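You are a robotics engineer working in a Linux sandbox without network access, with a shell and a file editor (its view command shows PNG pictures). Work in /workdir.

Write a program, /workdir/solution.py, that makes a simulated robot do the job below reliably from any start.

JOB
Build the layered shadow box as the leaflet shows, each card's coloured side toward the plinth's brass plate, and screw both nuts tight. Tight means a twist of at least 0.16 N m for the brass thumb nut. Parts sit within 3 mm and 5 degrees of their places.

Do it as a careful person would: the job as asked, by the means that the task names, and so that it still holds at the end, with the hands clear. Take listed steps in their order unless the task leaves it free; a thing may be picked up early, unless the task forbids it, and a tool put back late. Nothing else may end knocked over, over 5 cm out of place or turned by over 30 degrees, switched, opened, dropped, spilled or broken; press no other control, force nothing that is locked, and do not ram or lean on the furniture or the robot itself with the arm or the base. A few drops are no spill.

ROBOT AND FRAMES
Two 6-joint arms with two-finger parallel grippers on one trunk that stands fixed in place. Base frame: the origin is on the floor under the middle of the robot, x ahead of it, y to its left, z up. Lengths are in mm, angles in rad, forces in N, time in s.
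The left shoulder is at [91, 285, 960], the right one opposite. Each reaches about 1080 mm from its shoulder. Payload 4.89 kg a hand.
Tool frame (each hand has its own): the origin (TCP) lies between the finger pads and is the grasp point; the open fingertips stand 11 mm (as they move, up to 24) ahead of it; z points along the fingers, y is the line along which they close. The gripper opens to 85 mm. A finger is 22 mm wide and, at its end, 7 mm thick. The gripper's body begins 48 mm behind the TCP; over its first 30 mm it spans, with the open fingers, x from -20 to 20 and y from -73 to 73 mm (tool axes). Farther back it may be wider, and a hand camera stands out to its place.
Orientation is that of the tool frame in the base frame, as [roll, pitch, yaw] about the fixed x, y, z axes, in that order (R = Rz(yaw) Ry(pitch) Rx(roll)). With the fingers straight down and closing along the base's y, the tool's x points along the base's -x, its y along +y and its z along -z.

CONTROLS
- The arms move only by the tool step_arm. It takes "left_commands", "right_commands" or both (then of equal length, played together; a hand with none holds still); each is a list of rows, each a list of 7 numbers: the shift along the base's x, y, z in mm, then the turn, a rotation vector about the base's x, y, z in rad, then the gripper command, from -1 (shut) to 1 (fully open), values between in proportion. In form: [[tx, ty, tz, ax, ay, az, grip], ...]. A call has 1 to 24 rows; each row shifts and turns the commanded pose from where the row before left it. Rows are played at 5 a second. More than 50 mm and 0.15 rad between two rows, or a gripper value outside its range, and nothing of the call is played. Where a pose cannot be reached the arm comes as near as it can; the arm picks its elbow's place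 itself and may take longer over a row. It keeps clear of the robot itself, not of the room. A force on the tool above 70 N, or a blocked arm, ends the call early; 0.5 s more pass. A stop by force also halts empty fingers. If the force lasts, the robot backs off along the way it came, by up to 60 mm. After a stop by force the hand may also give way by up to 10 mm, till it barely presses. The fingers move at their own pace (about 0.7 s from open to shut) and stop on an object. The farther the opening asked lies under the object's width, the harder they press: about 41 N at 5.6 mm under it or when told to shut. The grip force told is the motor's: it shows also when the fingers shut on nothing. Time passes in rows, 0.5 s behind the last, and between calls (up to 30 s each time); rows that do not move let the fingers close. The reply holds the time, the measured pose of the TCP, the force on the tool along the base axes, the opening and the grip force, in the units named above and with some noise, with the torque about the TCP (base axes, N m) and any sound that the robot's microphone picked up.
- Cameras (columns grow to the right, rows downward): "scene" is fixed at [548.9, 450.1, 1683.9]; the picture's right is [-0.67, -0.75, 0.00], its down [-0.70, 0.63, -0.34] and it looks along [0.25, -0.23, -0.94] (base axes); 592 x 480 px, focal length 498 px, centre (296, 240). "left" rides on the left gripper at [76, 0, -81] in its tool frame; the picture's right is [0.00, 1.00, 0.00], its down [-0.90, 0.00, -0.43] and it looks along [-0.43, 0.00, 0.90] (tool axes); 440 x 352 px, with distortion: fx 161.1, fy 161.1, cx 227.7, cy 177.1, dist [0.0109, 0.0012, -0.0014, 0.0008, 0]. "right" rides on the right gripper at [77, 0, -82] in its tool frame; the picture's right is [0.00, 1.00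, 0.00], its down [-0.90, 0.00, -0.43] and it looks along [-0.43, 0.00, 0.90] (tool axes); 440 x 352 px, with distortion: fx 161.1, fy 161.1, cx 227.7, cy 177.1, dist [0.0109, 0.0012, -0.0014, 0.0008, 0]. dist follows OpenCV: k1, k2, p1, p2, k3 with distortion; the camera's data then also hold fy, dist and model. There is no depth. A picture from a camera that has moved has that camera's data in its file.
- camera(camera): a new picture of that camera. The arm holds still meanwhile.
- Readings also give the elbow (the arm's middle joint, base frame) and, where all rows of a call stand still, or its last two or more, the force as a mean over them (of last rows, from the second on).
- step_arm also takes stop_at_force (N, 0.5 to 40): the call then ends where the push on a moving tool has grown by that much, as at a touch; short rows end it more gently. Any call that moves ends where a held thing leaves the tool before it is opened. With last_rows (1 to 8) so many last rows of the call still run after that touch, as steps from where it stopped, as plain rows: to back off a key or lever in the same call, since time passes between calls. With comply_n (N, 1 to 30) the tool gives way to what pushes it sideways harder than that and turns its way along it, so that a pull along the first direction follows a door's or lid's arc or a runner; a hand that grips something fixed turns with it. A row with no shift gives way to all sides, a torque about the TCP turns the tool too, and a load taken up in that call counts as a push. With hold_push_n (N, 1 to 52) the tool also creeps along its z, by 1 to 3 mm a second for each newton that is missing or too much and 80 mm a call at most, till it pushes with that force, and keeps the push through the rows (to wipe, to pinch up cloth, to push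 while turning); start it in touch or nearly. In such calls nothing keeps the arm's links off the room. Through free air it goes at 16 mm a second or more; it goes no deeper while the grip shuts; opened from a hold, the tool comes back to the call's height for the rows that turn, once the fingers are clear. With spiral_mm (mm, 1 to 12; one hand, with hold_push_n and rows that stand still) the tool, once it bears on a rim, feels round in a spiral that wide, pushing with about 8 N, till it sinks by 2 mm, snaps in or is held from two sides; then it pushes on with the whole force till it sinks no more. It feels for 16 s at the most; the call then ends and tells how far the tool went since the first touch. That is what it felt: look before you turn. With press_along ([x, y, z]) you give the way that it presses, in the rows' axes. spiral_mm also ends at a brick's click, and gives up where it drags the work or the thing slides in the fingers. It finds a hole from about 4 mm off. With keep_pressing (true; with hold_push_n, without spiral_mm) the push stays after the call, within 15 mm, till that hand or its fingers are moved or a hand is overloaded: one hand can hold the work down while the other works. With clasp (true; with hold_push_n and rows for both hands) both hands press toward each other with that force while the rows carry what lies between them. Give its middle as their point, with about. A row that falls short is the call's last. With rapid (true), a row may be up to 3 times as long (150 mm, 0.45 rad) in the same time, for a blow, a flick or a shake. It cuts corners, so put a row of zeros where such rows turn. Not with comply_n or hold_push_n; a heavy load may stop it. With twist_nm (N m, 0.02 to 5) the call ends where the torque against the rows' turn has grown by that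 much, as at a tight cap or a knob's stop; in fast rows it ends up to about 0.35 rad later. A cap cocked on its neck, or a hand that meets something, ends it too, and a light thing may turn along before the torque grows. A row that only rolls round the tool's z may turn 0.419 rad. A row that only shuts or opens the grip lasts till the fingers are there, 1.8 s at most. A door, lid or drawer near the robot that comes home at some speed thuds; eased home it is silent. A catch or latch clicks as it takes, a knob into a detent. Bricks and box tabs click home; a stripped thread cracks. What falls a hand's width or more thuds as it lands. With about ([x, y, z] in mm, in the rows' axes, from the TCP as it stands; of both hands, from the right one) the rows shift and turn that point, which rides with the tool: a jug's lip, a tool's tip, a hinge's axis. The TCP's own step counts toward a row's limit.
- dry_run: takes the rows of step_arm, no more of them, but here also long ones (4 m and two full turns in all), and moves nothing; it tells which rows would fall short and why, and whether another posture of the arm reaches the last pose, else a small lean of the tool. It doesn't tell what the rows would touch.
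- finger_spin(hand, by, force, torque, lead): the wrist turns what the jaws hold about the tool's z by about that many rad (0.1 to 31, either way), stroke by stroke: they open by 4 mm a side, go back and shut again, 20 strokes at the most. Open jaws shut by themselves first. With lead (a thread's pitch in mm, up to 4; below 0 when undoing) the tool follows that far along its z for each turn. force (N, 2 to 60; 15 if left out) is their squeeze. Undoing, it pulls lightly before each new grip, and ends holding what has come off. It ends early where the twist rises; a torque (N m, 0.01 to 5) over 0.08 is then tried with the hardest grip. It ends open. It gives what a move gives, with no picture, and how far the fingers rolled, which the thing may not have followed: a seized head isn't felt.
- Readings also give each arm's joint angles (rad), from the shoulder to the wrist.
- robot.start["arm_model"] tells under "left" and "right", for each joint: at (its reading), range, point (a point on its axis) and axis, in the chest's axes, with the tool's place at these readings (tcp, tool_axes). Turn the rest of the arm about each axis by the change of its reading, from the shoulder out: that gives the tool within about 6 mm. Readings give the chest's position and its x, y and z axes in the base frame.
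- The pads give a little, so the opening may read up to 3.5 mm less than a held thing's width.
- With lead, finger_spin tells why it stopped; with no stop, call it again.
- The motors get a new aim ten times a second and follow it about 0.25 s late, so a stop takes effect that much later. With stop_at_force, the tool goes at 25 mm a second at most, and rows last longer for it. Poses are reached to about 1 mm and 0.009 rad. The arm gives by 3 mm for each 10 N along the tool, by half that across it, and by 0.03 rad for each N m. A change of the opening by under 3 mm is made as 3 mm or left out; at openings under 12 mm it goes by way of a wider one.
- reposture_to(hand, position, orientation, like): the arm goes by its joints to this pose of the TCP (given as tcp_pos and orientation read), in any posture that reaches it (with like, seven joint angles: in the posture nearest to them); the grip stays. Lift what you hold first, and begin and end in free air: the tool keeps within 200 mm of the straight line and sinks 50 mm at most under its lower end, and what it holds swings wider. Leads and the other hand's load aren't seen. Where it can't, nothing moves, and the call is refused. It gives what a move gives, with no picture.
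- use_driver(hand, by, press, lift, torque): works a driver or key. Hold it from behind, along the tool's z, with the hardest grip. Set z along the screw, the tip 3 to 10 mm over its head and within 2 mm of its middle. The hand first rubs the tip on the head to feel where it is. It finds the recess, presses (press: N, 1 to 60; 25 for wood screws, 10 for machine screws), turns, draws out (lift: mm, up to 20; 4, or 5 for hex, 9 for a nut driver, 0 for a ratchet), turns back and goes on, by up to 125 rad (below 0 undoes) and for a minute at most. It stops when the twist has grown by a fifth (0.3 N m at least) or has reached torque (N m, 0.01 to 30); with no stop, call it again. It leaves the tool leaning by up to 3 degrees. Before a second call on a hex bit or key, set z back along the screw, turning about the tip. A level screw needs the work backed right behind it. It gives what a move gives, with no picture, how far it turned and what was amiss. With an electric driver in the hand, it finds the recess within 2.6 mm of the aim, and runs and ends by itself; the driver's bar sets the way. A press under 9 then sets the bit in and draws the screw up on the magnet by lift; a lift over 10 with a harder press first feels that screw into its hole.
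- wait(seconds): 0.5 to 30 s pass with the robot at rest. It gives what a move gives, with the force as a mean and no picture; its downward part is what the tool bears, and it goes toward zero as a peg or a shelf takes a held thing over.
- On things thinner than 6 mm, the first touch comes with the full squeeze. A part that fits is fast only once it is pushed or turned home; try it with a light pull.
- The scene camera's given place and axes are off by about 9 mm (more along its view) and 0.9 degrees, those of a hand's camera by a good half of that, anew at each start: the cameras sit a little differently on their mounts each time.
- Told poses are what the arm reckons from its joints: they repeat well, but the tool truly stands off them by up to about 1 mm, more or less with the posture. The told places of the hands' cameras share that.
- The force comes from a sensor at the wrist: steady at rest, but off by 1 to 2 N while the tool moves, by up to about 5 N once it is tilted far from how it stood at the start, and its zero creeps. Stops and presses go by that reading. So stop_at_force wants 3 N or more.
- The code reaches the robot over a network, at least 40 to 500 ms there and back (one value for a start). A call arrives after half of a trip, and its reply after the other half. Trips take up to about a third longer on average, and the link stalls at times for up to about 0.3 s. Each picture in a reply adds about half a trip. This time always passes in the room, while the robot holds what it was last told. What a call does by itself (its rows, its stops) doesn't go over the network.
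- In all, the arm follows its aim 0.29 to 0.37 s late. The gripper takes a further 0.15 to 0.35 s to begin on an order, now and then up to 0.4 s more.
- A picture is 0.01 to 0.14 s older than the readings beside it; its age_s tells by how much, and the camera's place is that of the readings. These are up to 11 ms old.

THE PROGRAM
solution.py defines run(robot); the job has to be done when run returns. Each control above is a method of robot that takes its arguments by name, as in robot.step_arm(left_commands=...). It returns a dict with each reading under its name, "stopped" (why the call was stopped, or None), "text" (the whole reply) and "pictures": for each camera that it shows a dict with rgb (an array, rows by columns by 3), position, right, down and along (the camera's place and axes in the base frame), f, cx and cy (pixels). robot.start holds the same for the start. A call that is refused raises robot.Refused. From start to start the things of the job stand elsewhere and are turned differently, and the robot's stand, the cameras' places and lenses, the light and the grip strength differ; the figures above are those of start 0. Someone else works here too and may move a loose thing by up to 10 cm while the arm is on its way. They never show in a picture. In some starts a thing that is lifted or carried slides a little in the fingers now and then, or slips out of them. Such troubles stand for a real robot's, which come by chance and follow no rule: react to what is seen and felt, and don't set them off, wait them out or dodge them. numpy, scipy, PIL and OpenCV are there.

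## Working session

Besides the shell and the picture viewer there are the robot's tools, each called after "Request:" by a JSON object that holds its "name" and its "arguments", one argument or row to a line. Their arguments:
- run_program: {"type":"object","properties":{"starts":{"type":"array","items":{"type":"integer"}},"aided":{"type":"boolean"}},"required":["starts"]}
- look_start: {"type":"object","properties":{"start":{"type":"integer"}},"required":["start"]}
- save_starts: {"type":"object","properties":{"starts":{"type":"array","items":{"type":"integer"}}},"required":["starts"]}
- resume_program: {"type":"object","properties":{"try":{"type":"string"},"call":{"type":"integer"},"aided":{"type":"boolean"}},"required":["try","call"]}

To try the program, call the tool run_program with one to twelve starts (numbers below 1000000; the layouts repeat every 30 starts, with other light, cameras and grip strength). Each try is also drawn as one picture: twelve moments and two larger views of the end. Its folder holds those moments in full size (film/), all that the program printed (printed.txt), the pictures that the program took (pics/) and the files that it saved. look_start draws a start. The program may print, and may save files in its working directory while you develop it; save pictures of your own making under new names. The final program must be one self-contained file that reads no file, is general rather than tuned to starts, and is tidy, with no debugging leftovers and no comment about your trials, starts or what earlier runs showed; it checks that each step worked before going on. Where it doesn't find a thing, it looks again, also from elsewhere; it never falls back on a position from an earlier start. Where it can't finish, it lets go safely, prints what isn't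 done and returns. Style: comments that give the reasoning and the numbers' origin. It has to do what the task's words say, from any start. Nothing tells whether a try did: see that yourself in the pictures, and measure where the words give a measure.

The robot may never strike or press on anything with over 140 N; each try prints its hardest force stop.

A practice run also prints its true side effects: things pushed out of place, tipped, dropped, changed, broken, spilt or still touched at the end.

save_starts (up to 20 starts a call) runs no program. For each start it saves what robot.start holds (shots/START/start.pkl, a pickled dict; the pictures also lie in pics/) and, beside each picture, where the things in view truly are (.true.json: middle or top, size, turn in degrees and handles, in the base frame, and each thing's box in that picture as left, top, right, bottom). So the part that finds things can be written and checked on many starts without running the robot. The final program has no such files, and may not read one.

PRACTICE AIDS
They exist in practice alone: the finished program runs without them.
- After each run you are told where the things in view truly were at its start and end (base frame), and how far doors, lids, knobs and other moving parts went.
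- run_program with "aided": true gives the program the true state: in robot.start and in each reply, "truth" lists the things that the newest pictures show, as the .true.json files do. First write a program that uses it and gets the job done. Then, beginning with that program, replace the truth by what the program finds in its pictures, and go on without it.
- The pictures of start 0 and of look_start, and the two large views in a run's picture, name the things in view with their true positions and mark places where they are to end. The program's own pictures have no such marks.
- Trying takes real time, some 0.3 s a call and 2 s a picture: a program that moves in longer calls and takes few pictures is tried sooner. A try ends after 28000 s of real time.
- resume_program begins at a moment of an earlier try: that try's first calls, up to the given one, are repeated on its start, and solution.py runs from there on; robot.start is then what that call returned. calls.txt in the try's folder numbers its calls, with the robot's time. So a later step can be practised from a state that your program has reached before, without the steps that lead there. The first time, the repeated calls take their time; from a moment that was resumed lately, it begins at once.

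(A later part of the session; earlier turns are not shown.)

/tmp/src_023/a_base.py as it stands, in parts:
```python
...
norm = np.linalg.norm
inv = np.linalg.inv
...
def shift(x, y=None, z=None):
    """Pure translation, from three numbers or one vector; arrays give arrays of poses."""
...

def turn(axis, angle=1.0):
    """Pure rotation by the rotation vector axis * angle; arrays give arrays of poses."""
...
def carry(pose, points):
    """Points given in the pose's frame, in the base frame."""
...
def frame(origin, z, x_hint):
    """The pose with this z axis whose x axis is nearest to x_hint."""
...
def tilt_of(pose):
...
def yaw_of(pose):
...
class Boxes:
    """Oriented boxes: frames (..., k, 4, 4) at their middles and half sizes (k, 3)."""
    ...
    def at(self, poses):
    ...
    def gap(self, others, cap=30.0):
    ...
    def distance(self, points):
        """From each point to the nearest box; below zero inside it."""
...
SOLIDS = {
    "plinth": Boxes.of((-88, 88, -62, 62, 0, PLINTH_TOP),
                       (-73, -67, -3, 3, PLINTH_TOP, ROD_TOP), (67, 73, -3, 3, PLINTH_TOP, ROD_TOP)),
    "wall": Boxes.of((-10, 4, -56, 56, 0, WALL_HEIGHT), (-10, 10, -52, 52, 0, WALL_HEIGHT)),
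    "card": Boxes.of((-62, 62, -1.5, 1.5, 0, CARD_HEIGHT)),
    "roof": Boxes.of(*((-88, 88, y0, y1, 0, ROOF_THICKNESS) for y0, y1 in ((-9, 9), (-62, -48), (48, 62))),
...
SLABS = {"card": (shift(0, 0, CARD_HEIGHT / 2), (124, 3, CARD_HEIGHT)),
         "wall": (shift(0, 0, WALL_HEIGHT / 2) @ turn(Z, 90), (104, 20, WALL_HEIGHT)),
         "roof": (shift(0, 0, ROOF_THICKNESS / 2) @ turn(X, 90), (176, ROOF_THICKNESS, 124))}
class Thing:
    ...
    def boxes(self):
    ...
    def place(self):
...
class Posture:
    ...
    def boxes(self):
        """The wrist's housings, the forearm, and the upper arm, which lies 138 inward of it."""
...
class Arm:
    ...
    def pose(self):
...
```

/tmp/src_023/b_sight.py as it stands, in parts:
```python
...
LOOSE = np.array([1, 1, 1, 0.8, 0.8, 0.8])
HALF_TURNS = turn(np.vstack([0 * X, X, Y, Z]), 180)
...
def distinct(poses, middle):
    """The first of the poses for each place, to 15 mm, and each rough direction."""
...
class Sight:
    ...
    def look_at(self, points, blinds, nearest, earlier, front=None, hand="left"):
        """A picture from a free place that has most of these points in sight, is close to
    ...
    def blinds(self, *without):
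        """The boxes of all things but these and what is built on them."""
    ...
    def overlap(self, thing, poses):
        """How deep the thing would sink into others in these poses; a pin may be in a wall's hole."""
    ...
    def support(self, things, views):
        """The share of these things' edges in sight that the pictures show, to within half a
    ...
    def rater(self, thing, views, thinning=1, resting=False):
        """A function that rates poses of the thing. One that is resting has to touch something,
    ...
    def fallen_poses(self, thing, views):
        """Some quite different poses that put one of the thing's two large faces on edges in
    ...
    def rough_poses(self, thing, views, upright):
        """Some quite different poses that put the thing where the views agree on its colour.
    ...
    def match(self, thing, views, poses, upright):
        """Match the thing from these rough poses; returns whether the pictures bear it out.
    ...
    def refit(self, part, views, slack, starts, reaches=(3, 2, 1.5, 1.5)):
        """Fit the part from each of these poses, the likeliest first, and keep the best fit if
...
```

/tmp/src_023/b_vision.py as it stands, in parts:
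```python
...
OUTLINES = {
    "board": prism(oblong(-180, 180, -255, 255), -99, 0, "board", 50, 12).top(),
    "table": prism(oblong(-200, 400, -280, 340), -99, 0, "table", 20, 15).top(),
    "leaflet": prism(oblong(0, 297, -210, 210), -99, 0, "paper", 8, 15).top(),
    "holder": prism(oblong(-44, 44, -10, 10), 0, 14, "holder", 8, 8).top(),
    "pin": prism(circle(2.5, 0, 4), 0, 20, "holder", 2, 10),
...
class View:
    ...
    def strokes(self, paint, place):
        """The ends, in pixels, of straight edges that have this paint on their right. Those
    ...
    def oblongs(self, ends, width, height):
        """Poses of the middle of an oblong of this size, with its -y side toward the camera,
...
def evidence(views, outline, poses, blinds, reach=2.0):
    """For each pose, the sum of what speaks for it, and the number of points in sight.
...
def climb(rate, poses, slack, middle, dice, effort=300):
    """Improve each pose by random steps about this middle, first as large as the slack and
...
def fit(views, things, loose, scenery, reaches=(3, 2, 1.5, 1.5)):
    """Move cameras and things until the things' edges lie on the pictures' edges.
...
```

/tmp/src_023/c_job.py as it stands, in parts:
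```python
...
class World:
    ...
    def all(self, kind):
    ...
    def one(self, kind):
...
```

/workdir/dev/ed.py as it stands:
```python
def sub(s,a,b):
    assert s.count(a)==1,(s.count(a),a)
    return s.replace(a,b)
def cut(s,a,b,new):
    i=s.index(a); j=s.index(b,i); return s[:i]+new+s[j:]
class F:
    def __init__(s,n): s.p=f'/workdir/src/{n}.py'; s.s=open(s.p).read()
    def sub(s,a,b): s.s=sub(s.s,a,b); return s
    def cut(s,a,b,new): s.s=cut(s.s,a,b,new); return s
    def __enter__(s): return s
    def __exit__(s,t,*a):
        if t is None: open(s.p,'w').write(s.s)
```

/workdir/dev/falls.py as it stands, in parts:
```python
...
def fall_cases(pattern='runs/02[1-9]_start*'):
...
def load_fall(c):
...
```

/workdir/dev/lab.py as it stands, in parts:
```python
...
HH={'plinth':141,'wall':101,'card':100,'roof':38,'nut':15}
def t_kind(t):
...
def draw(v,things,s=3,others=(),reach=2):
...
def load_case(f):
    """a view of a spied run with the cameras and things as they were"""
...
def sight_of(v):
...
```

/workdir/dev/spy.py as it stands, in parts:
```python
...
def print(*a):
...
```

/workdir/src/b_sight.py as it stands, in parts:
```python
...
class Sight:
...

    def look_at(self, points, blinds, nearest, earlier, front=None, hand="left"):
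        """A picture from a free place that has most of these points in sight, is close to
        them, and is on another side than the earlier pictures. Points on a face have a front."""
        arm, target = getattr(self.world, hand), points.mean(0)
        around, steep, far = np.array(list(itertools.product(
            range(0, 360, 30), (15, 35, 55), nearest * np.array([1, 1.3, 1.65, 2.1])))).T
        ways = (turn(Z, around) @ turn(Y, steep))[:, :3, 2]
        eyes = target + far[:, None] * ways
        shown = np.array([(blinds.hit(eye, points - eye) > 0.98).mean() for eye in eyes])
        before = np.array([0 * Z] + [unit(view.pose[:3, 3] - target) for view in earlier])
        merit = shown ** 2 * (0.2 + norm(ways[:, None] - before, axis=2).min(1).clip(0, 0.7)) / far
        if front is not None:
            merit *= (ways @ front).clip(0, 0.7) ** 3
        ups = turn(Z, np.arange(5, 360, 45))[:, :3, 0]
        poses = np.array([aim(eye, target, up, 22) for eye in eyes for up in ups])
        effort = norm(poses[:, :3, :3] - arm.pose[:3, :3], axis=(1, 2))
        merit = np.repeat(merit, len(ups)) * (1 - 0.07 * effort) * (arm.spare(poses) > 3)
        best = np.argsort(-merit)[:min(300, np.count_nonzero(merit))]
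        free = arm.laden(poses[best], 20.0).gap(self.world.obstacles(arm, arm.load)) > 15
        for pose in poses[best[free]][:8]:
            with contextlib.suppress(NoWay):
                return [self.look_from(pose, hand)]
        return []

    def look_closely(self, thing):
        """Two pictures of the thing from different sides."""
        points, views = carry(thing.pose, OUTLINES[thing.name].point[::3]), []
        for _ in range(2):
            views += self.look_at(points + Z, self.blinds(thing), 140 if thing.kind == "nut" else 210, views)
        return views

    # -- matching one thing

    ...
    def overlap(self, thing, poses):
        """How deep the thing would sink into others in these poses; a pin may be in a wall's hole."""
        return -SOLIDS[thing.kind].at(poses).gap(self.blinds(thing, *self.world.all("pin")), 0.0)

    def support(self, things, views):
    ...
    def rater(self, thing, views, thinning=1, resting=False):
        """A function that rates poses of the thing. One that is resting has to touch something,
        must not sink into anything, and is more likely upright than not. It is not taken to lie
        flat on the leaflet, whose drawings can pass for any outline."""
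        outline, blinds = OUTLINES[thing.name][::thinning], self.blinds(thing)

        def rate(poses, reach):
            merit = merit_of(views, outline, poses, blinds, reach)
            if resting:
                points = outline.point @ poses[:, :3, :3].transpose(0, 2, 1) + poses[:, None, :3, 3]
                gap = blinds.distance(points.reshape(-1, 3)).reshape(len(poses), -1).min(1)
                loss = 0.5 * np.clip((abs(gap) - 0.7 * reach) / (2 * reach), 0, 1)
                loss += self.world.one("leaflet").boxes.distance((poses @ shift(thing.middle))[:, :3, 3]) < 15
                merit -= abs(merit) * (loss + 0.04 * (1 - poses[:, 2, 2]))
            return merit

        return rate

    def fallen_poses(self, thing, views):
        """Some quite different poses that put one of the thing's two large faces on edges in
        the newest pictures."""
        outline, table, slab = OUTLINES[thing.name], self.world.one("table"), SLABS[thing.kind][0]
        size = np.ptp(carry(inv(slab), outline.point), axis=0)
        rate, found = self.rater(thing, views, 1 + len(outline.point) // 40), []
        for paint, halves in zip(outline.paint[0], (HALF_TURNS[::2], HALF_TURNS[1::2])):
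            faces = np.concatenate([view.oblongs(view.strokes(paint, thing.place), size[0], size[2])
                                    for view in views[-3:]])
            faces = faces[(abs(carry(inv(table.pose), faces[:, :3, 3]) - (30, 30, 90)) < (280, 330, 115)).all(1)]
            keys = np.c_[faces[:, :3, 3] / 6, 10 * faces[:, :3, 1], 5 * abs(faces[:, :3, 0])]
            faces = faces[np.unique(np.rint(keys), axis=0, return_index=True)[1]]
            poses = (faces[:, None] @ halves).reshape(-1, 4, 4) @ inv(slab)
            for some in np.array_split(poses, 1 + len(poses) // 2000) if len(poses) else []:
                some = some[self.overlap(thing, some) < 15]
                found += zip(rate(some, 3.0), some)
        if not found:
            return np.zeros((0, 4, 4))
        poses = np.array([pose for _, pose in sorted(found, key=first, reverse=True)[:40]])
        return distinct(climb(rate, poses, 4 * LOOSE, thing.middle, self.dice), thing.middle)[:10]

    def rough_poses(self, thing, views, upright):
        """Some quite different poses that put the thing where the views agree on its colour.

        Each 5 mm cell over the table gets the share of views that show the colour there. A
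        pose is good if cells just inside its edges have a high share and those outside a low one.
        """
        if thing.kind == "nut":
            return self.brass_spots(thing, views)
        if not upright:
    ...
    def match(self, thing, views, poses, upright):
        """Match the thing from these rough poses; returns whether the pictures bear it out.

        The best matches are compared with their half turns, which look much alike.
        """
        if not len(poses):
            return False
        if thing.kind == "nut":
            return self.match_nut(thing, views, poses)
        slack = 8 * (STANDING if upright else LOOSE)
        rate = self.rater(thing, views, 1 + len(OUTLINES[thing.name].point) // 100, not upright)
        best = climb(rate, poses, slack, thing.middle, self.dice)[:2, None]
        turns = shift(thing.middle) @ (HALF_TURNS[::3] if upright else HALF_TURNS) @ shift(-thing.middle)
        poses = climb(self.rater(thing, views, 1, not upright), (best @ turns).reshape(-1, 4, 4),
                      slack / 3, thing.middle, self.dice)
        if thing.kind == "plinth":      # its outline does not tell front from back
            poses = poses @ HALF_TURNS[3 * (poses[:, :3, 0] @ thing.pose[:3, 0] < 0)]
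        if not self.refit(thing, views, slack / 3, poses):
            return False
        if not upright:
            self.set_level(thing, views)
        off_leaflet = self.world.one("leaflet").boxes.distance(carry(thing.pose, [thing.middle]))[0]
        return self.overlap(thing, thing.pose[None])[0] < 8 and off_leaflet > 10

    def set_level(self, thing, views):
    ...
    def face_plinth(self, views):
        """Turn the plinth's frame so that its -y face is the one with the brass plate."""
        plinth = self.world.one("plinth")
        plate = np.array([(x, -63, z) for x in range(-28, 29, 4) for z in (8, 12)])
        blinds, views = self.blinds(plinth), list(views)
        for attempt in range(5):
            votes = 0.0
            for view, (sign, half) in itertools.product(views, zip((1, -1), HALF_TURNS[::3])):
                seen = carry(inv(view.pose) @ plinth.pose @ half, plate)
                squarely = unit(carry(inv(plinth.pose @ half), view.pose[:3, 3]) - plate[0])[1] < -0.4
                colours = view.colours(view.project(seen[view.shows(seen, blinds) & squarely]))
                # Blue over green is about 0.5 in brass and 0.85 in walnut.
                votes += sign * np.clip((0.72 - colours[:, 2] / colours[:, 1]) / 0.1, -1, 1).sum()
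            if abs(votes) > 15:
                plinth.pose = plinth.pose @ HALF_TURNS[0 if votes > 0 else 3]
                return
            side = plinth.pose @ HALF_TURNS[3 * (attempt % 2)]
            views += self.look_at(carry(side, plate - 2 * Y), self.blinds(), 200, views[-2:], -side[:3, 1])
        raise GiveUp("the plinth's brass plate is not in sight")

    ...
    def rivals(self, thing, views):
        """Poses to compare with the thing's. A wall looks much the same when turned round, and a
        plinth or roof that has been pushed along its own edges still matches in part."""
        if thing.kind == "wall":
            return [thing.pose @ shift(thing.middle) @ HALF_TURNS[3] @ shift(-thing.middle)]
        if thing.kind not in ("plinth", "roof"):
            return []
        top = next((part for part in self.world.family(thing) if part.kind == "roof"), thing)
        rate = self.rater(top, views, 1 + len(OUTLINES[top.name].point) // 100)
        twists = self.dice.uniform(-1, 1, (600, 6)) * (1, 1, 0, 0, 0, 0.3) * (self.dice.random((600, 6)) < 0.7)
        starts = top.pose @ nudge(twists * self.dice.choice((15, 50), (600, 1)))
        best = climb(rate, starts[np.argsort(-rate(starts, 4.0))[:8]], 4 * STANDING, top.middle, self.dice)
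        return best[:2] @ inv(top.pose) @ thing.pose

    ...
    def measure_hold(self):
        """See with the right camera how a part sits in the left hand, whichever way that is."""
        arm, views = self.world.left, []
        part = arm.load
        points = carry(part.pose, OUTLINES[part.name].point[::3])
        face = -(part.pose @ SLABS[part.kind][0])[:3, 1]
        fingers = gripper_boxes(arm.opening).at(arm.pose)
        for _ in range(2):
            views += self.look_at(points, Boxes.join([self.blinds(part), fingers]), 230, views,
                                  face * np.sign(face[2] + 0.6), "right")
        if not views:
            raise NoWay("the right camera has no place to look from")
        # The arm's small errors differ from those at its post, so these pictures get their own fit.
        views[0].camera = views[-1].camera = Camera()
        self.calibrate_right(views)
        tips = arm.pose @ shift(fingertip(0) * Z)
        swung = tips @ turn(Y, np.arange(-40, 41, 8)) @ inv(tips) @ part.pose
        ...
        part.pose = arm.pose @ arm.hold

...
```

View /tmp/v.png

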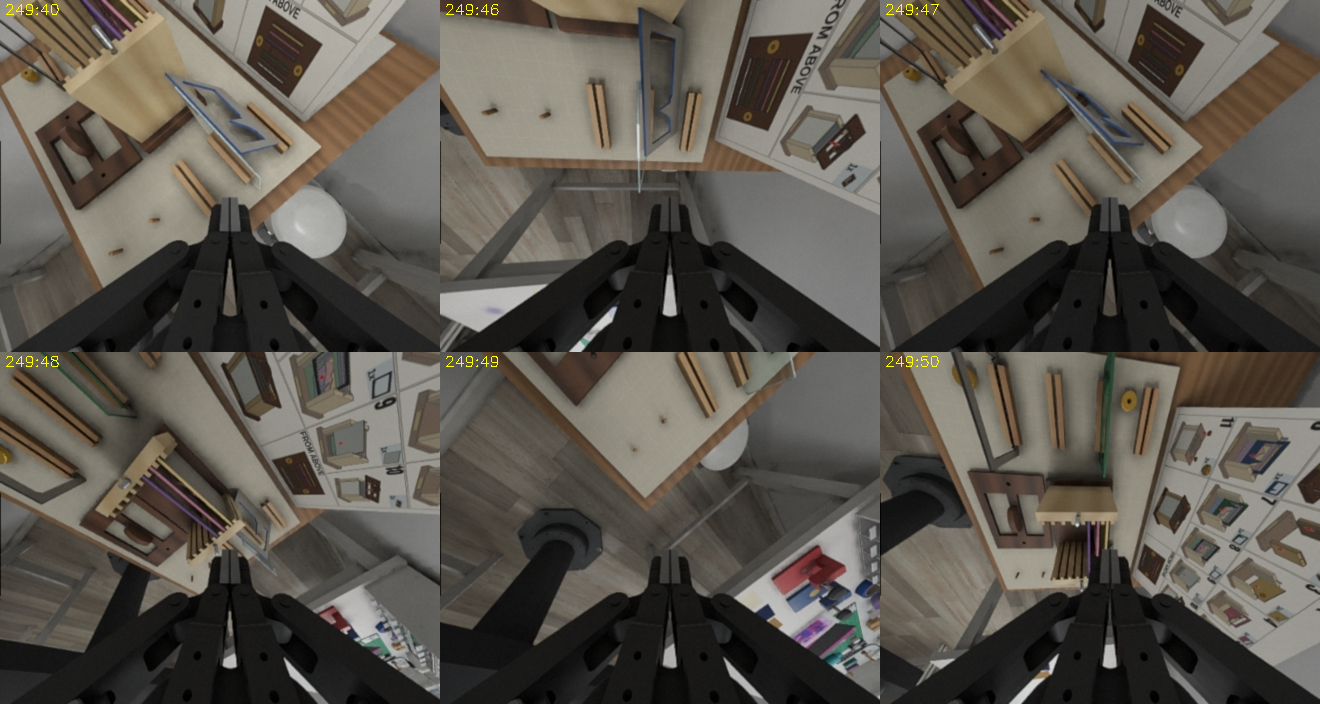

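```bash
cd /workdir; cat > /tmp/d1.py <<'E'
exec(open('/workdir/dev/lab.py').read())
def case(run,ns,name):
    V=[load_case(glob.glob(f'/workdir/runs/{run}/{n:03d}_*.pkl')[0]) for n in ns]; S=sight_of(V[0]); 
    for v in V: v.camera=V[0].camera
    th=[t for t in S.world.things if t.name==name][0]; T=[t for t in V[-1].d['truth'] if t_kind(t)[1]==name][0]
    return V,S,th,T
def desc(p,th): return f"{carry(p,th.middle).round(1)} yaw {yaw_of(p):.0f} tilt {tilt_of(p):.0f}"
E
cat > /tmp/d2.py <<'E'
exec(open('/tmp/d1.py').read())
V,S,th,T=case('023_start249',(46,47),'blue card'); print(T)
rate=S.rater(th,V,1,True)
P=S.fallen_poses(th,V)
for p,m in zip(P,rate(P,2.)): print(desc(p,th),round(m,1),S.overlap(th,p[None]).round(1))
best=[]
for az in range(0,360,30):
    p=shift(T['centre'])@turn(np.array([np.cos(np.radians(az)),np.sin(np.radians(az)),0]),T['tilt'])@turn(Z,T['yaw'])@shift(-th.middle); best.append(p)
P=climb(rate,np.array(best),3*LOOSE,th.middle,S.dice); print('truth',desc(P[0],th),rate(P[:1],2.),S.rater(th,V)(P[:1],2.),S.overlap(th,P[:1]))
print(S.refit(th,V,2*LOOSE,P[:1]),S.support([th],V),desc(th.pose,th))
cv2.imwrite('/tmp/v.png',np.hstack([draw(v,[th],3,[t for t in S.world.things if t is not th])[0:620,400:900] for v in V]))
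E
python /tmp/d2.py
```

```text
{'name': 'blue sail card', 'centre': [934.0, 168.0, 793.0], 'size': [124.0, 3.0, 100.0], 'yaw': -88.0, 'tilt': 31, 'foot_top_z': [749.0, 837.0]}
[1052.2  180.1  789.4] yaw -92 tilt 154 -31.0 [4.2]
[1018.1  137.   842.1] yaw 92 tilt 92 26.7 [-0.]
[932.  177.1 798.3] yaw 84 tilt 143 22.6 [17.8]
[1030.1  136.8  839. ] yaw 94 tilt 96 31.1 [0.4]
[1013.5  172.7  823. ] yaw 103 tilt 39 25.9 [-0.]
[984.  123.2 831.3] yaw 167 tilt 63 17.3 [-0.]
[953.3 173.5 837.8] yaw -89 tilt 161 15.0 [-0.]
[979.5 129.7 823. ] yaw 173 tilt 81 20.3 [-0.]
[993.3 132.2 829.3] yaw -166 tilt 56 22.4 [-0.]
[1015.   134.3  819.2] yaw -68 tilt 138 27.5 [-0.]
truth [936.7 166.9 795.3] yaw -89 tilt 32 [64.67] [65.08] [3.69]
False 0.12811724073172873 [941.9 152.9 804.6] yaw -90 tilt 41
```

View /tmp/v.png

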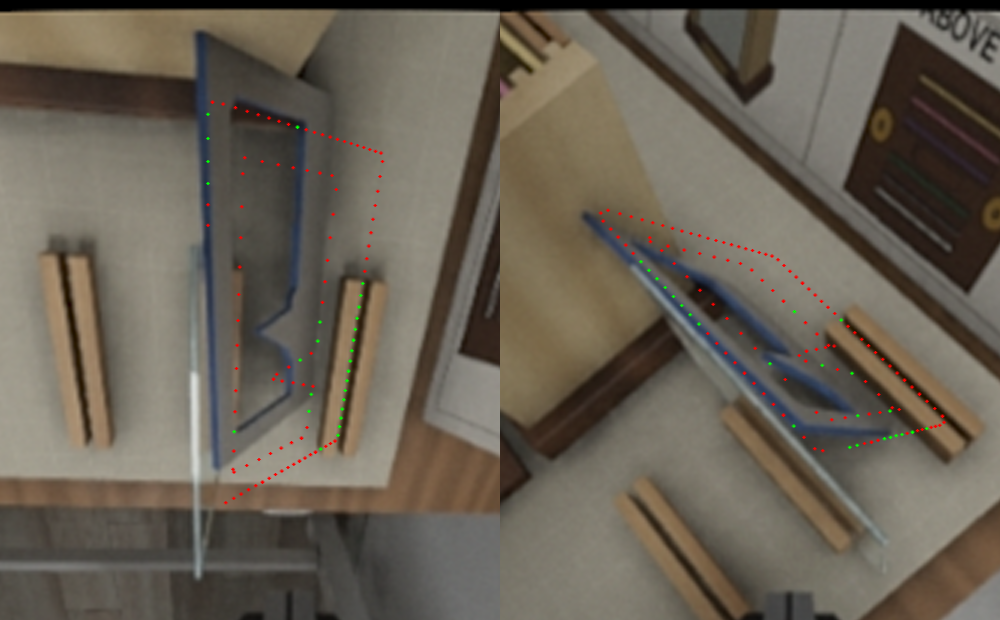

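```bash
cd /workdir; cat /tmp/f1.py; cat dev/falls.py | head -30; cat dev/mockfall.py | head -30; for d in runs/022_start{210,219,223,232} runs/023_start258; do echo $d; grep -h "DROP\|slipped\|match\|find_again" $d/log.txt | awk '/DROP|slipped/{print "*",$0; n=0; next} {n++; if(n<=4 && seen) print} /DROP|slipped/{seen=1} {seen=seen||/find_again/}' | cut -c1-60 | head -0; grep -A4 "^PRINT Looking" $d/log.txt | grep -v "^--\|PRINT" | sed 's/.*#\([0-9]*\) \([a-z_]*\) \([TF]\?\)[a-z]* *\([a-z]*\).*sup \([0-9.]*\).*/\1:\2\3:\4:\5/' | tr '\n' ' '; echo; done
```

```text
exec(open('/workdir/dev/falls.py').read())
ims=[]
for c in fall_cases():
    S,p,vs=load_fall(c); t=time.time()
    ok=S.match(p,vs[:2],np.array([p.pose,*S.rough_poses(p,vs[:2],False)]),False); e1=mid_of(p)-c[3]; s1=S.support([p],vs[:2])
    ok2=S.match(p,vs[2:],p.pose[None],False) if len(vs)>2 else None
    print(c[0][-11:],c[1],c[2],len(vs),'|',ok,e1.round(0),round(s1,2),'|',ok2,(mid_of(p)-c[3]).round(0),'tilt',round(tilt_of(p.pose)),c[5],round(S.support([p],vs[2:]),2),round(time.time()-t))
    v=vs[min(2,len(vs)-1)]; im=draw(v,[p],1,[x for x in S.world.things if x is not p]); ims.append(im)
while len(ims)%4: ims.append(0*ims[0])
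cv2.imwrite('/tmp/v.png',np.vstack([np.hstack(ims[i:i+4]) for i in range(0,len(ims),4)]))
"""fallen-part cases: (run, first picture, name, truth)"""
exec(open('/workdir/dev/lab.py').read())
import re
def fall_cases(pattern='runs/02[1-9]_start*'):
    out=[]
    for r in sorted(glob.glob('/workdir/'+pattern)):
        if not os.path.exists(r+'/log.txt'): continue
        L=open(r+'/log.txt').read()
        for m in re.finditer(r'DROP (.*?) row \d+ foot \[(.*?)\]\nFALLEN (.*?) first (\d+) \(\[(.*?)\], (.*?), (.*?)\)',L):
            out.append((r,int(m[4]),m[3],np.array(eval(m[5])),float(m[6]),float(m[7]),np.array(m[2].split(),float)))
    return out
def load_fall(c):
    r,n,name=c[:3]
    fs=[glob.glob(f'{r}/{k:03d}_*.pkl') for k in range(n,n+5)]; fs=[f[0] for f in fs if f and ('wide' in f[0] or 'close' in f[0])]
    vs=[load_case(f) for f in fs]; S=sight_of(vs[0]); w=S.world
    for v in vs: v.camera=S.cameras['left']
    part=min((t for t in w.things if t.name==name),key=lambda t:norm((t.place-c[6])[:2]))
    return S,part,vs
def mid_of(p): return carry(p.pose,(0,0,HH[p.kind]/2))
"""kinematic test of picking up the fallen parts of dev/fall_truth.pkl"""
exec(open('/workdir/dev/falls.py').read())
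from mock import Mock
T=pickle.load(open('/workdir/dev/fall_truth.pkl','rb'))
class M(Mock):
    def __init__(s,st): s.start=s.st=dict(st); s.calls=0; s.width=None; s.hold={}
    def step_arm(s,**k):
        before=dict(s.st); st=Mock.step_arm(s,**k); st['stopped']=None
        for h in('left','right'):
            if h+'_commands' in k:
                w=42.5*(k[h+'_commands'][-1][6]+1)
                if w>0: s.hold[h]=0
                elif before[h+'_opening']>0 and s.next: s.hold[h]=s.next.pop()
                st[h+'_opening']=max(w,s.hold.get(h,0))
        return st
def case(S,p,vs,label):
    w0=S.world; rb=M(w0.readings); rb.next=[]; J=Job(rb); w=J.world; w.things=w0.things; w.built=w0.built
    J.seats={p:card_seat(LAYERS.index(p.name)) if p.kind=='card' else wall_seat(1) if p.kind=='wall' else ROOF_SEAT}
    S=J.sight; S.look=lambda hand='left':type('V',(),{'pose':getattr(w,hand).pose@CAMERA})()
    S.calibrate_right=lambda v:print(f'[{len(v)} views]',end=''); S.match=lambda *a:True; S.confirm=S.check_load=lambda *a:True; S.height_over_seat=lambda *a:0
    g=J.grip
    def grip(arm,gr):
        st=arm.settle
        def settle(*a): st(*a); rb.next=[gr.width]
        arm.settle=settle; g(arm,gr); del arm.settle
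        print(f' {arm.hand}:{"top" if gr.by_top else gr.width} z{arm.pose[:3,2].round(1)}',end='')
    J.grip=grip; t=time.time(); t0=rb.st['t']; print(label,end='')
    try: J.fit(p); print(' OK',end='')
    except (Trouble,GiveUp) as e: print(' FAIL',e,end='')
    print(f' sim {rb.st["t"]-t0:.0f} cpu {time.time()-t:.0f}')
runs/022_start210
22:matchF:pink:0.52 23:matchF:pink:0.52 24:matchT:pink:0.41 26:matchT:pink:0.43 
runs/022_start219
43:height_over_seat:green:0.27 45:matchF:green:0.27 45:matchT:green:0.62 47:matchT:green:0.60 
runs/022_start223
10:matchF:wall:0.77 11:matchF:wall:0.77 12:matchT:wall:0.59 14:matchT:wall:0.77 24:find_again:wall:0.75 25:confirmT:wall:0.85 26:check_loadT:wall:0.72    t=301.1 stopped: stopped in row 9 (left hand): the force on the tool changed by as much as was asked; the c tcp [834.2 253.7 969.1] 29:matchF:yellow:0.74 30:matchF:yellow:0.74 31:matchT:yellow:0.81 33:matchT:yellow:0.81 52:matchF:blue:0.46 53:matchF:blue:0.46 54:matchT:blue:0.63 56:matchT:blue:0.59 75:matchF:clear:0.48 76:matchF:clear:0.48 77:matchT:clear:0.57 79:matchT:clear:0.59 
runs/022_start232
17:matchF:yellow:0.66 18:matchF:yellow:0.66 19:matchT:yellow:0.53 21:matchT:yellow:0.53 
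runs/023_start258
49:find_again:green:0.37 50:confirmT:green:0.27 52:check_loadT:green:0.63 54:height_over_seat::0.54 
```

```bash
cd /workdir; cat > dev/bench.py <<'E'
"""all fallen-part pictures with truth: CASES = [(label, S, part, views, truth)]"""
exec(open('/workdir/dev/falls.py').read())
MORE=[('022_start210',(23,24),'pink card'),('022_start219',(44,45),'green card'),('022_start223',(11,12),'wall'),('022_start223',(30,31),'yellow card'),('022_start223',(53,54),'blue card'),('022_start223',(76,77),'clear pane'),('022_start232',(18,19),'yellow card'),('023_start246',(28,29),'purple card'),('023_start249',(37,38),'blue card'),('023_start249',(41,42),'blue card'),('023_start249',(46,47),'blue card'),('023_start257',(59,60),'roof')]
def cases(which=None):
    items=list(fall_cases('runs/021*'))+MORE
    for k,c in enumerate(items):
        if which and k not in which: continue
        if len(c)>3:
            S,p,vs=load_fall(c); yield f'{k} {c[0][-3:]} {c[2][:6]}',S,p,vs[:2],vs[2:],dict(centre=c[3],yaw=c[4],tilt=c[5])
        else:
            run,ns,name=c; V=[load_case(glob.glob(f'/workdir/runs/{run}/{n:03d}_*.pkl')[0]) for n in ns]; S=sight_of(V[0])
            for v in V: v.camera=S.cameras['left']
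            S.world.built={t:s for t,s in S.world.built.items() if t.name!=name}
            p=[t for t in S.world.things if t.name==name][0]
            T=[t for v in V[::-1] for t in v.d['truth'] if t_kind(t)[1]==name]
            yield f'{k} {run[-3:]} {name[:6]}',S,p,V,[],min(T,key=lambda t:norm(t['centre']-p.place))
def desc(p,th): return f"{carry(p,(0,0,HH[th.kind]/2)).round(0)} y{yaw_of(p):.0f} t{tilt_of(p):.0f}"
def true_pose(S,p,V,T):
    m=np.array((0,0,HH[p.kind]/2)); P=[]
    for az in range(0,360,15):
        R=turn(np.array([np.cos(np.radians(az)),np.sin(np.radians(az)),0]),T['tilt'])
        for s in np.arange(0,360,3.):
            q=R@turn(Z,s)
            if abs((yaw_of(q)-T['yaw']+180)%360-180)<2 or (abs(q[2,0])>.9 and s%9==0): P.append(shift(T['centre'])@q@shift(-m))
    P=np.array(P); rate=S.rater(p,V); P=P[np.argsort(-rate(P,3.))[:3]]
    return climb(rate,P,1.5*LOOSE,m,S.dice)[0]
E
cat > /tmp/b1.py <<'E'
exec(open('/workdir/dev/bench.py').read())
out={}
for lab,S,p,V,close,T in cases():
    P=true_pose(S,p,V+close,T); out[lab]=P; p0=p.pose
    tot,cnt=evidence(V,OUTLINES[p.name],P[None],S.blinds(p)); p.pose=P; s0=S.support([p],V)
    fit(V,[p],{(p,):2*LOOSE},S.world.things); s1=S.support([p],V); m=np.array((0,0,HH[p.kind]/2))
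    d=inv(p0)@P
    print(lab,'moved',(carry(P,m)-carry(p0,m)).round(0),'xaxis',np.degrees(np.arccos(abs(d[0,0]))).round(0),desc(P,p),f'ev {tot[0]/max(cnt[0],1):.2f} n{cnt[0]:.0f} sup {s0:.2f} {s1:.2f} fit moved',norm(carry(p.pose,m)-carry(P,m)).round(1),'ovl',S.overlap(p,P[None]).round(0))
pickle.dump(out,open('/workdir/dev/bench_truth.pkl','wb'))
E
python /tmp/b1.py | sed 's/\. / /g; s/\.\]/]/g; s/  */ /g'
```

```text
0 rt0 green moved [ 43 69 -33] xaxis 1.0 [883 415 766] y-90 t91 ev 0.55 n265 sup 0.24 0.42 fit moved 2.2 ovl [1]
1 t10 pink c moved [-15 -2 71] xaxis 33.0 [869 254 890] y-90 t33 ev 0.91 n253 sup 0.53 0.64 fit moved 1.2 ovl [5]
2 t12 yellow moved [-48 1 65] xaxis 36.0 [851 257 884] y-104 t40 ev 0.88 n206 sup 0.36 0.63 fit moved 2.8 ovl [6]
3 t14 yellow moved [ 9 35 -0] xaxis 0.0 [790 315 799] y-91 t8 ev 0.89 n197 sup 0.41 0.75 fit moved 0.8 ovl [0]
4 t14 pink c moved [-65 -31 -38] xaxis 1.0 [742 73 761] y-91 t97 ev 0.92 n255 sup 0.51 0.65 fit moved 1.2 ovl [-0]
5 t19 wall moved [ -8 -53 -17] xaxis 85.0 [781 326 782] y177 t77 ev 0.85 n203 sup 0.46 0.51 fit moved 2.3 ovl [-0]
6 rt2 yellow moved [-38 -5 74] xaxis 26.0 [859 249 893] y-91 t30 ev 0.88 n197 sup 0.50 0.66 fit moved 2.8 ovl [5]
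7 rt2 pink c moved [-28 -1 74] xaxis 22.0 [856 253 893] y-94 t29 ev 0.91 n235 sup 0.38 0.59 fit moved 1.9 ovl [39]
8 t20 pink c moved [34 0 -2] xaxis 0.0 [828 74 797] y-90 t44 ev 0.90 n206 sup 0.58 0.62 fit moved 1.2 ovl [5]
9 rt5 yellow moved [ 4 19 0] xaxis 0.0 [784 301 799] y-90 t1 ev 0.83 n192 sup 0.53 0.68 fit moved 0.5 ovl [-0]
10 rt5 pink c moved [ 3 1 -0] xaxis 0.0 [798 74 799] y-90 t4 ev 0.83 n225 sup 0.54 0.62 fit moved 1.2 ovl [1]
11 rt8 yellow moved [-41 2 70] xaxis 31.0 [826 311 869] y-122 t93 ev 0.86 n209 sup 0.32 0.75 fit moved 3.2 ovl [4]
12 210 pink c moved [ -9 -11 93] xaxis 42.0 [855 247 892] y-94 t42 ev 0.52 n197 sup 0.44 0.44 fit moved 0.7 ovl [1]
13 219 green moved [ 1 7 67] xaxis 44.0 [866 313 886] y-89 t44 ev 0.67 n224 sup 0.36 0.61 fit moved 2.3 ovl [5]
14 223 wall moved [-0 0 -0] xaxis 2.0 [719 123 799] y180 t2 ev 0.79 n255 sup 0.25 0.69 fit moved 0.4 ovl [2]
15 223 yellow moved [ 63 2 -32] xaxis 1.0 [803 484 767] y-90 t90 ev 0.84 n167 sup 0.74 0.80 fit moved 0.1 ovl [-0]
16 223 blue c moved [ 45 3 -32] xaxis 88.0 [922 175 767] y45 t87 ev 0.54 n175 sup 0.11 0.12 fit moved 1.6 ovl [45]
17 223 clear moved [24 36 9] xaxis 87.0 [902 321 808] y157 t92 ev 0.80 n91 sup 0.47 0.60 fit moved 1.9 ovl [1]
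18 232 yellow moved [ 12 166 5] xaxis 90.0 [841 489 804] y1 t91 ev 0.78 n149 sup 0.44 0.73 fit moved 1.7 ovl [8]
19 246 purple moved [-5 1 -2] xaxis 1.0 [926 438 797] y-89 t4 ev 0.38 n210 sup 0.26 0.35 fit moved 1.7 ovl [3]
20 249 blue c moved [-14 -78 7] xaxis 3.0 [940 150 806] y-91 t39 ev 0.81 n269 sup 0.31 0.51 fit moved 2.5 ovl [6]
21 249 blue c moved [ 2 1 -2] xaxis 2.0 [942 153 801] y-91 t45 ev 0.58 n231 sup 0.27 0.47 fit moved 0.7 ovl [8]
22 249 blue c moved [-5 14 -9] xaxis 2.0 [937 167 796] y-89 t32 ev 0.53 n237 sup 0.20 0.25 fit moved 1.5 ovl [4]
23 257 roof moved [-0 2 -2] xaxis 8.0 [855 262 898] y-89 t8 ev 0.68 n490 sup 0.47 0.60 fit moved 1.1 ovl [21]
```

```bash
cd /workdir; cat > /tmp/e4.py <<'E'
exec(open('/workdir/dev/ed.py').read())
with F('b_sight') as f:
    f.sub('''    def look_at(self, points, blinds, nearest, earlier, front=None, hand="left"):
        """A picture from a free place that has most of these points in sight, is close to
        them, and is on another side than the earlier pictures. Points on a face have a front."""''',
'''    def look_at(self, points, blinds, nearest, earlier, fronts=None, hand="left"):
        """A picture from a free place that has most of these points in sight, is close to
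        them, and is on another side than the earlier pictures. Flat things are looked at from
        one of their fronts, whose lengths tell how good they are."""''')
    f.sub('''        if front is not None:
            merit *= (ways @ front).clip(0, 0.7) ** 3
''','''        if fronts is not None:
            merit *= np.max([ways @ front for front in fronts], axis=0).clip(0, 0.7) ** 3
''')
    f.sub('''        points, views = carry(thing.pose, OUTLINES[thing.name].point[::3]), []
        for _ in range(2):
            views += self.look_at(points + Z, self.blinds(thing), 140 if thing.kind == "nut" else 210, views)
''','''        points, views = carry(thing.pose, OUTLINES[thing.name].point[::3]), []
        back = thing.pose[:3, 1]
        fronts = (-back, 0.7 * back, 0.25 * Z) if thing.kind == "card" else None
        for _ in range(2):
            views += self.look_at(points + Z, self.blinds(thing), 140 if thing.kind == "nut" else 210, views, fronts)
''')
    f.sub('''views[-2:], -side[:3, 1])''','''views[-2:], [-side[:3, 1]])''')
    f.sub('''face * np.sign(face[2] + 0.6), "right")''','''[face * np.sign(face[2] + 0.6)], "right")''')
    f.sub('''        """How deep the thing would sink into others in these poses; a pin may be in a wall's hole."""
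        return -SOLIDS[thing.kind].at(poses).gap(self.blinds(thing, *self.world.all("pin")), 0.0)
''','''        """How deep the thing would sink into others in these poses; pins and rods may be in holes."""
        others = self.blinds(thing)
        stout = others.half[:, :2].max(1) > 3
        return -SOLIDS[thing.kind].at(poses).gap(Boxes(others.frames[stout], others.half[stout]), 0.0)

    def drawn(self, thing, poses):
        """Whether the leaflet's drawings could pass for the thing in these poses: they have
        edges everywhere, and a card's back and the pane are as pale as the paper."""
        leaflet = self.world.one("leaflet")
        pale = (poses[:, :3, 1] @ leaflet.pose[:3, 2] > 0) | (thing.name == "clear pane")
        return leaflet.boxes.distance((poses @ shift(thing.middle))[:, :3, 3]) < np.where(pale, 35, 6)
''')
    f.sub(''' It is not taken to lie
        flat on the leaflet, whose drawings can pass for any outline."""
''','''"""
''')
    f.sub('''                loss += self.world.one("leaflet").boxes.distance((poses @ shift(thing.middle))[:, :3, 3]) < 15
                merit -= abs(merit) * (loss + 0.04 * (1 - poses[:, 2, 2]))
''','''                merit -= abs(merit) * (loss + self.drawn(thing, poses) + 0.04 * (1 - poses[:, 2, 2]))
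''')
    f.sub('''        off_leaflet = self.world.one("leaflet").boxes.distance(carry(thing.pose, [thing.middle]))[0]
        return self.overlap(thing, thing.pose[None])[0] < 8 and off_leaflet > 10
''','''        return self.overlap(thing, thing.pose[None])[0] < 8 and not self.drawn(thing, thing.pose[None])[0]
''')
    f.cut('''    def fallen_poses(self, thing, views):''','''    def rough_poses(''','''    def framed_poses(self, thing, views):
        """Poses that put one of the thing's two large faces on edges in these pictures."""
        outline, table, slab = OUTLINES[thing.name], self.world.one("table"), SLABS[thing.kind][0]
        size, poses = np.ptp(carry(inv(slab), outline.point), axis=0), []
        for paint, halves in zip(outline.paint[0], (HALF_TURNS[::2], HALF_TURNS[1::2])):
            faces = np.concatenate([view.oblongs(view.strokes(paint, thing.place), size[0], size[2])
                                    for view in views])
            faces = faces[(abs(carry(inv(table.pose), faces[:, :3, 3]) - (30, 30, 90)) < (280, 330, 115)).all(1)]
            keys = np.c_[faces[:, :3, 3] / 6, 10 * faces[:, :3, 1], 5 * abs(faces[:, :3, 0])]
            faces = faces[np.unique(np.rint(keys), axis=0, return_index=True)[1]]
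            poses.append((faces[:, None] @ halves).reshape(-1, 4, 4) @ inv(slab))
        return np.concatenate(poses)

    def toppled_poses(self, thing, count=50000):
        """Random poses for the thing toppled near its last place, with its lowest corner on the
        board or on something low. They catch a pale card whose edges are too faint to trace."""
        dice, (slab, size) = self.dice, SLABS[thing.kind]
        spread = dice.choice((0.3, 1.0), (2, count, 1))
        poses = (shift(spread[0] * dice.normal(0, (45, 45, 0), (count, 3))) @ thing.pose @ slab
                 @ turn(spread[1] * dice.normal(0, (0, 12, 15), (count, 3))) @ turn(X, dice.uniform(-110, 110, count)))
        foot = self.world.one("board").place[2] + spread[1, :, 0] * dice.uniform(0, 20, count)
        poses[:, 2, 3] = foot + abs(poses[:, 2, :3]) @ size / 2
        return poses @ inv(slab)

    def fallen_poses(self, thing, views):
        """Some quite different poses in which the thing may lie, by the newest pictures."""
        rate, best = self.rater(thing, views, 1 + len(OUTLINES[thing.name].point) // 40), []
        for poses in (self.framed_poses(thing, views[-3:]), self.toppled_poses(thing)):
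            found = []
            for k in range(0, len(poses), 2000):
                some = poses[k:k + 2000]
                some = some[(self.overlap(thing, some) < 15) & ~self.drawn(thing, some)]
                found += zip(rate(some, 3.5), some)
            best += [pose for _, pose in sorted(found, key=first, reverse=True)[:30]]
        return distinct(climb(rate, np.array(best), 5 * LOOSE, thing.middle, self.dice), thing.middle)[:10]

''')
    f.sub('''        """Poses to compare with the thing's. A wall looks much the same when turned round, and a
        plinth or roof that has been pushed along its own edges still matches in part."""
''','''        """Poses to compare with the thing's. A card may lean either way in its holder, a wall
        looks much the same when turned round, and a plinth or roof that has been pushed along
        its own edges still matches in part."""
        if thing.kind == "card":
            return frame(thing.place, Z, thing.pose[:3, 0]) @ turn(X, (-4, 4))
''')
E
python /tmp/e4.py; cat > /tmp/b2.py <<'E'
exec(open('/workdir/dev/bench.py').read())
for lab,S,p,V,close,T in cases(eval(sys.argv[1])):
    t=time.time(); m=np.array((0,0,HH[p.kind]/2)); P=S.fallen_poses(p,V); e=norm((P@shift(m))[:,:3,3]-T['centre'],axis=1); mer=S.rater(p,V,1,True)(P,2.)
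    t1=time.time()-t; ok=S.match(p,V,np.array([p.pose,*P]),False); tot,cnt=evidence(V,OUTLINES[p.name],p.pose[None],S.blinds(p))
    print(lab,'cand',np.flatnonzero(e<10)[:2],f'{mer[e<10].max(initial=0):.0f}/{mer[e>25].max(initial=0):.0f}',ok,'err',norm(carry(p.pose,m)-T['centre']).round(0),f'tilt {tilt_of(p.pose):.0f}/{T["tilt"]} sup {S.support([p],V):.2f} ev {tot[0]/max(cnt[0],1):.2f} {t1:.0f}s',flush=True)
E
export OMP_NUM_THREADS=1 OPENBLAS_NUM_THREADS=1; python /tmp/b2.py "range(0,12)" > /tmp/o0 2>&1 & python /tmp/b2.py "range(12,24)" > /tmp/o1 2>&1; wait; cat /tmp/o0 /tmp/o1
```

```text
0 rt0 green  cand [] 0/84 True err 117.0 tilt 63/90.0 sup 0.41 ev 0.64 2s
1 t10 pink c cand [0 1] 133/63 True err 1.0 tilt 33/34.0 sup 0.64 ev 0.88 2s
2 t12 yellow cand [0 1] 102/46 True err 1.0 tilt 42/42.0 sup 0.67 ev 0.83 2s
3 t14 yellow cand [0 1] 83/55 True err 1.0 tilt 9/9.0 sup 0.76 ev 0.78 3s
4 t14 pink c cand [0 1] 97/69 True err 3.0 tilt 95/100.0 sup 0.64 ev 0.93 3s
5 t19 wall cand [0 1] 60/0 True err 1.0 tilt 102/77.0 sup 0.61 ev 0.90 3s
6 rt2 yellow cand [0 1] 110/48 True err 1.0 tilt 28/29.0 sup 0.66 ev 0.83 2s
7 rt2 pink c cand [] 0/81 False err 2.0 tilt 29/30.0 sup 0.60 ev 0.91 2s
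8 t20 pink c cand [0 1] 154/98 True err 3.0 tilt 43/46.0 sup 0.58 ev 0.89 3s
9 rt5 yellow cand [0 1] 68/59 True err 0.0 tilt 0/0.0 sup 0.68 ev 0.74 3s
10 rt5 pink c cand [0 1] 104/105 True err 1.0 tilt 4/4.0 sup 0.64 ev 0.82 3s
11 rt8 yellow cand [0] 64/63 True err 2.0 tilt 91/90.0 sup 0.75 ev 0.81 2s
12 210 pink c cand [] 0/71 True err 109.0 tilt 149/40 sup 0.32 ev 0.71 2s
13 219 green  cand [0 1] 102/42 True err 1.0 tilt 44/44 sup 0.62 ev 0.80 2s
14 223 wall cand [0 3] 112/0 True err 1.0 tilt 0/0 sup 0.69 ev 0.76 4s
15 223 yellow cand [0 1] 91/46 True err 1.0 tilt 91/90 sup 0.80 ev 0.84 2s
16 223 blue c cand [0 1] 140/34 True err 1.0 tilt 91/90 sup 0.62 ev 0.80 2s
17 223 clear  cand [0 2] 44/33 True err 67.0 tilt 159/90 sup 0.49 ev 0.57 2s
18 232 yellow cand [1 2] 74/54 True err 1.0 tilt 90/90 sup 0.72 ev 0.77 2s
19 246 purple cand [] 0/60 True err 85.0 tilt 90/5 sup 0.36 ev 0.55 3s
20 249 blue c cand [0 1] 134/74 True err 1.0 tilt 39/41 sup 0.51 ev 0.80 2s
21 249 blue c cand [1] 71/30 False err 2.0 tilt 39/43 sup 0.21 ev 0.48 3s
22 249 blue c cand [0 3] 61/60 False err 21.0 tilt 41/31 sup 0.13 ev 0.32 3s
23 257 roof cand [] 0/144 True err 31.0 tilt 172/8 sup 0.60 ev 0.67 4s
```

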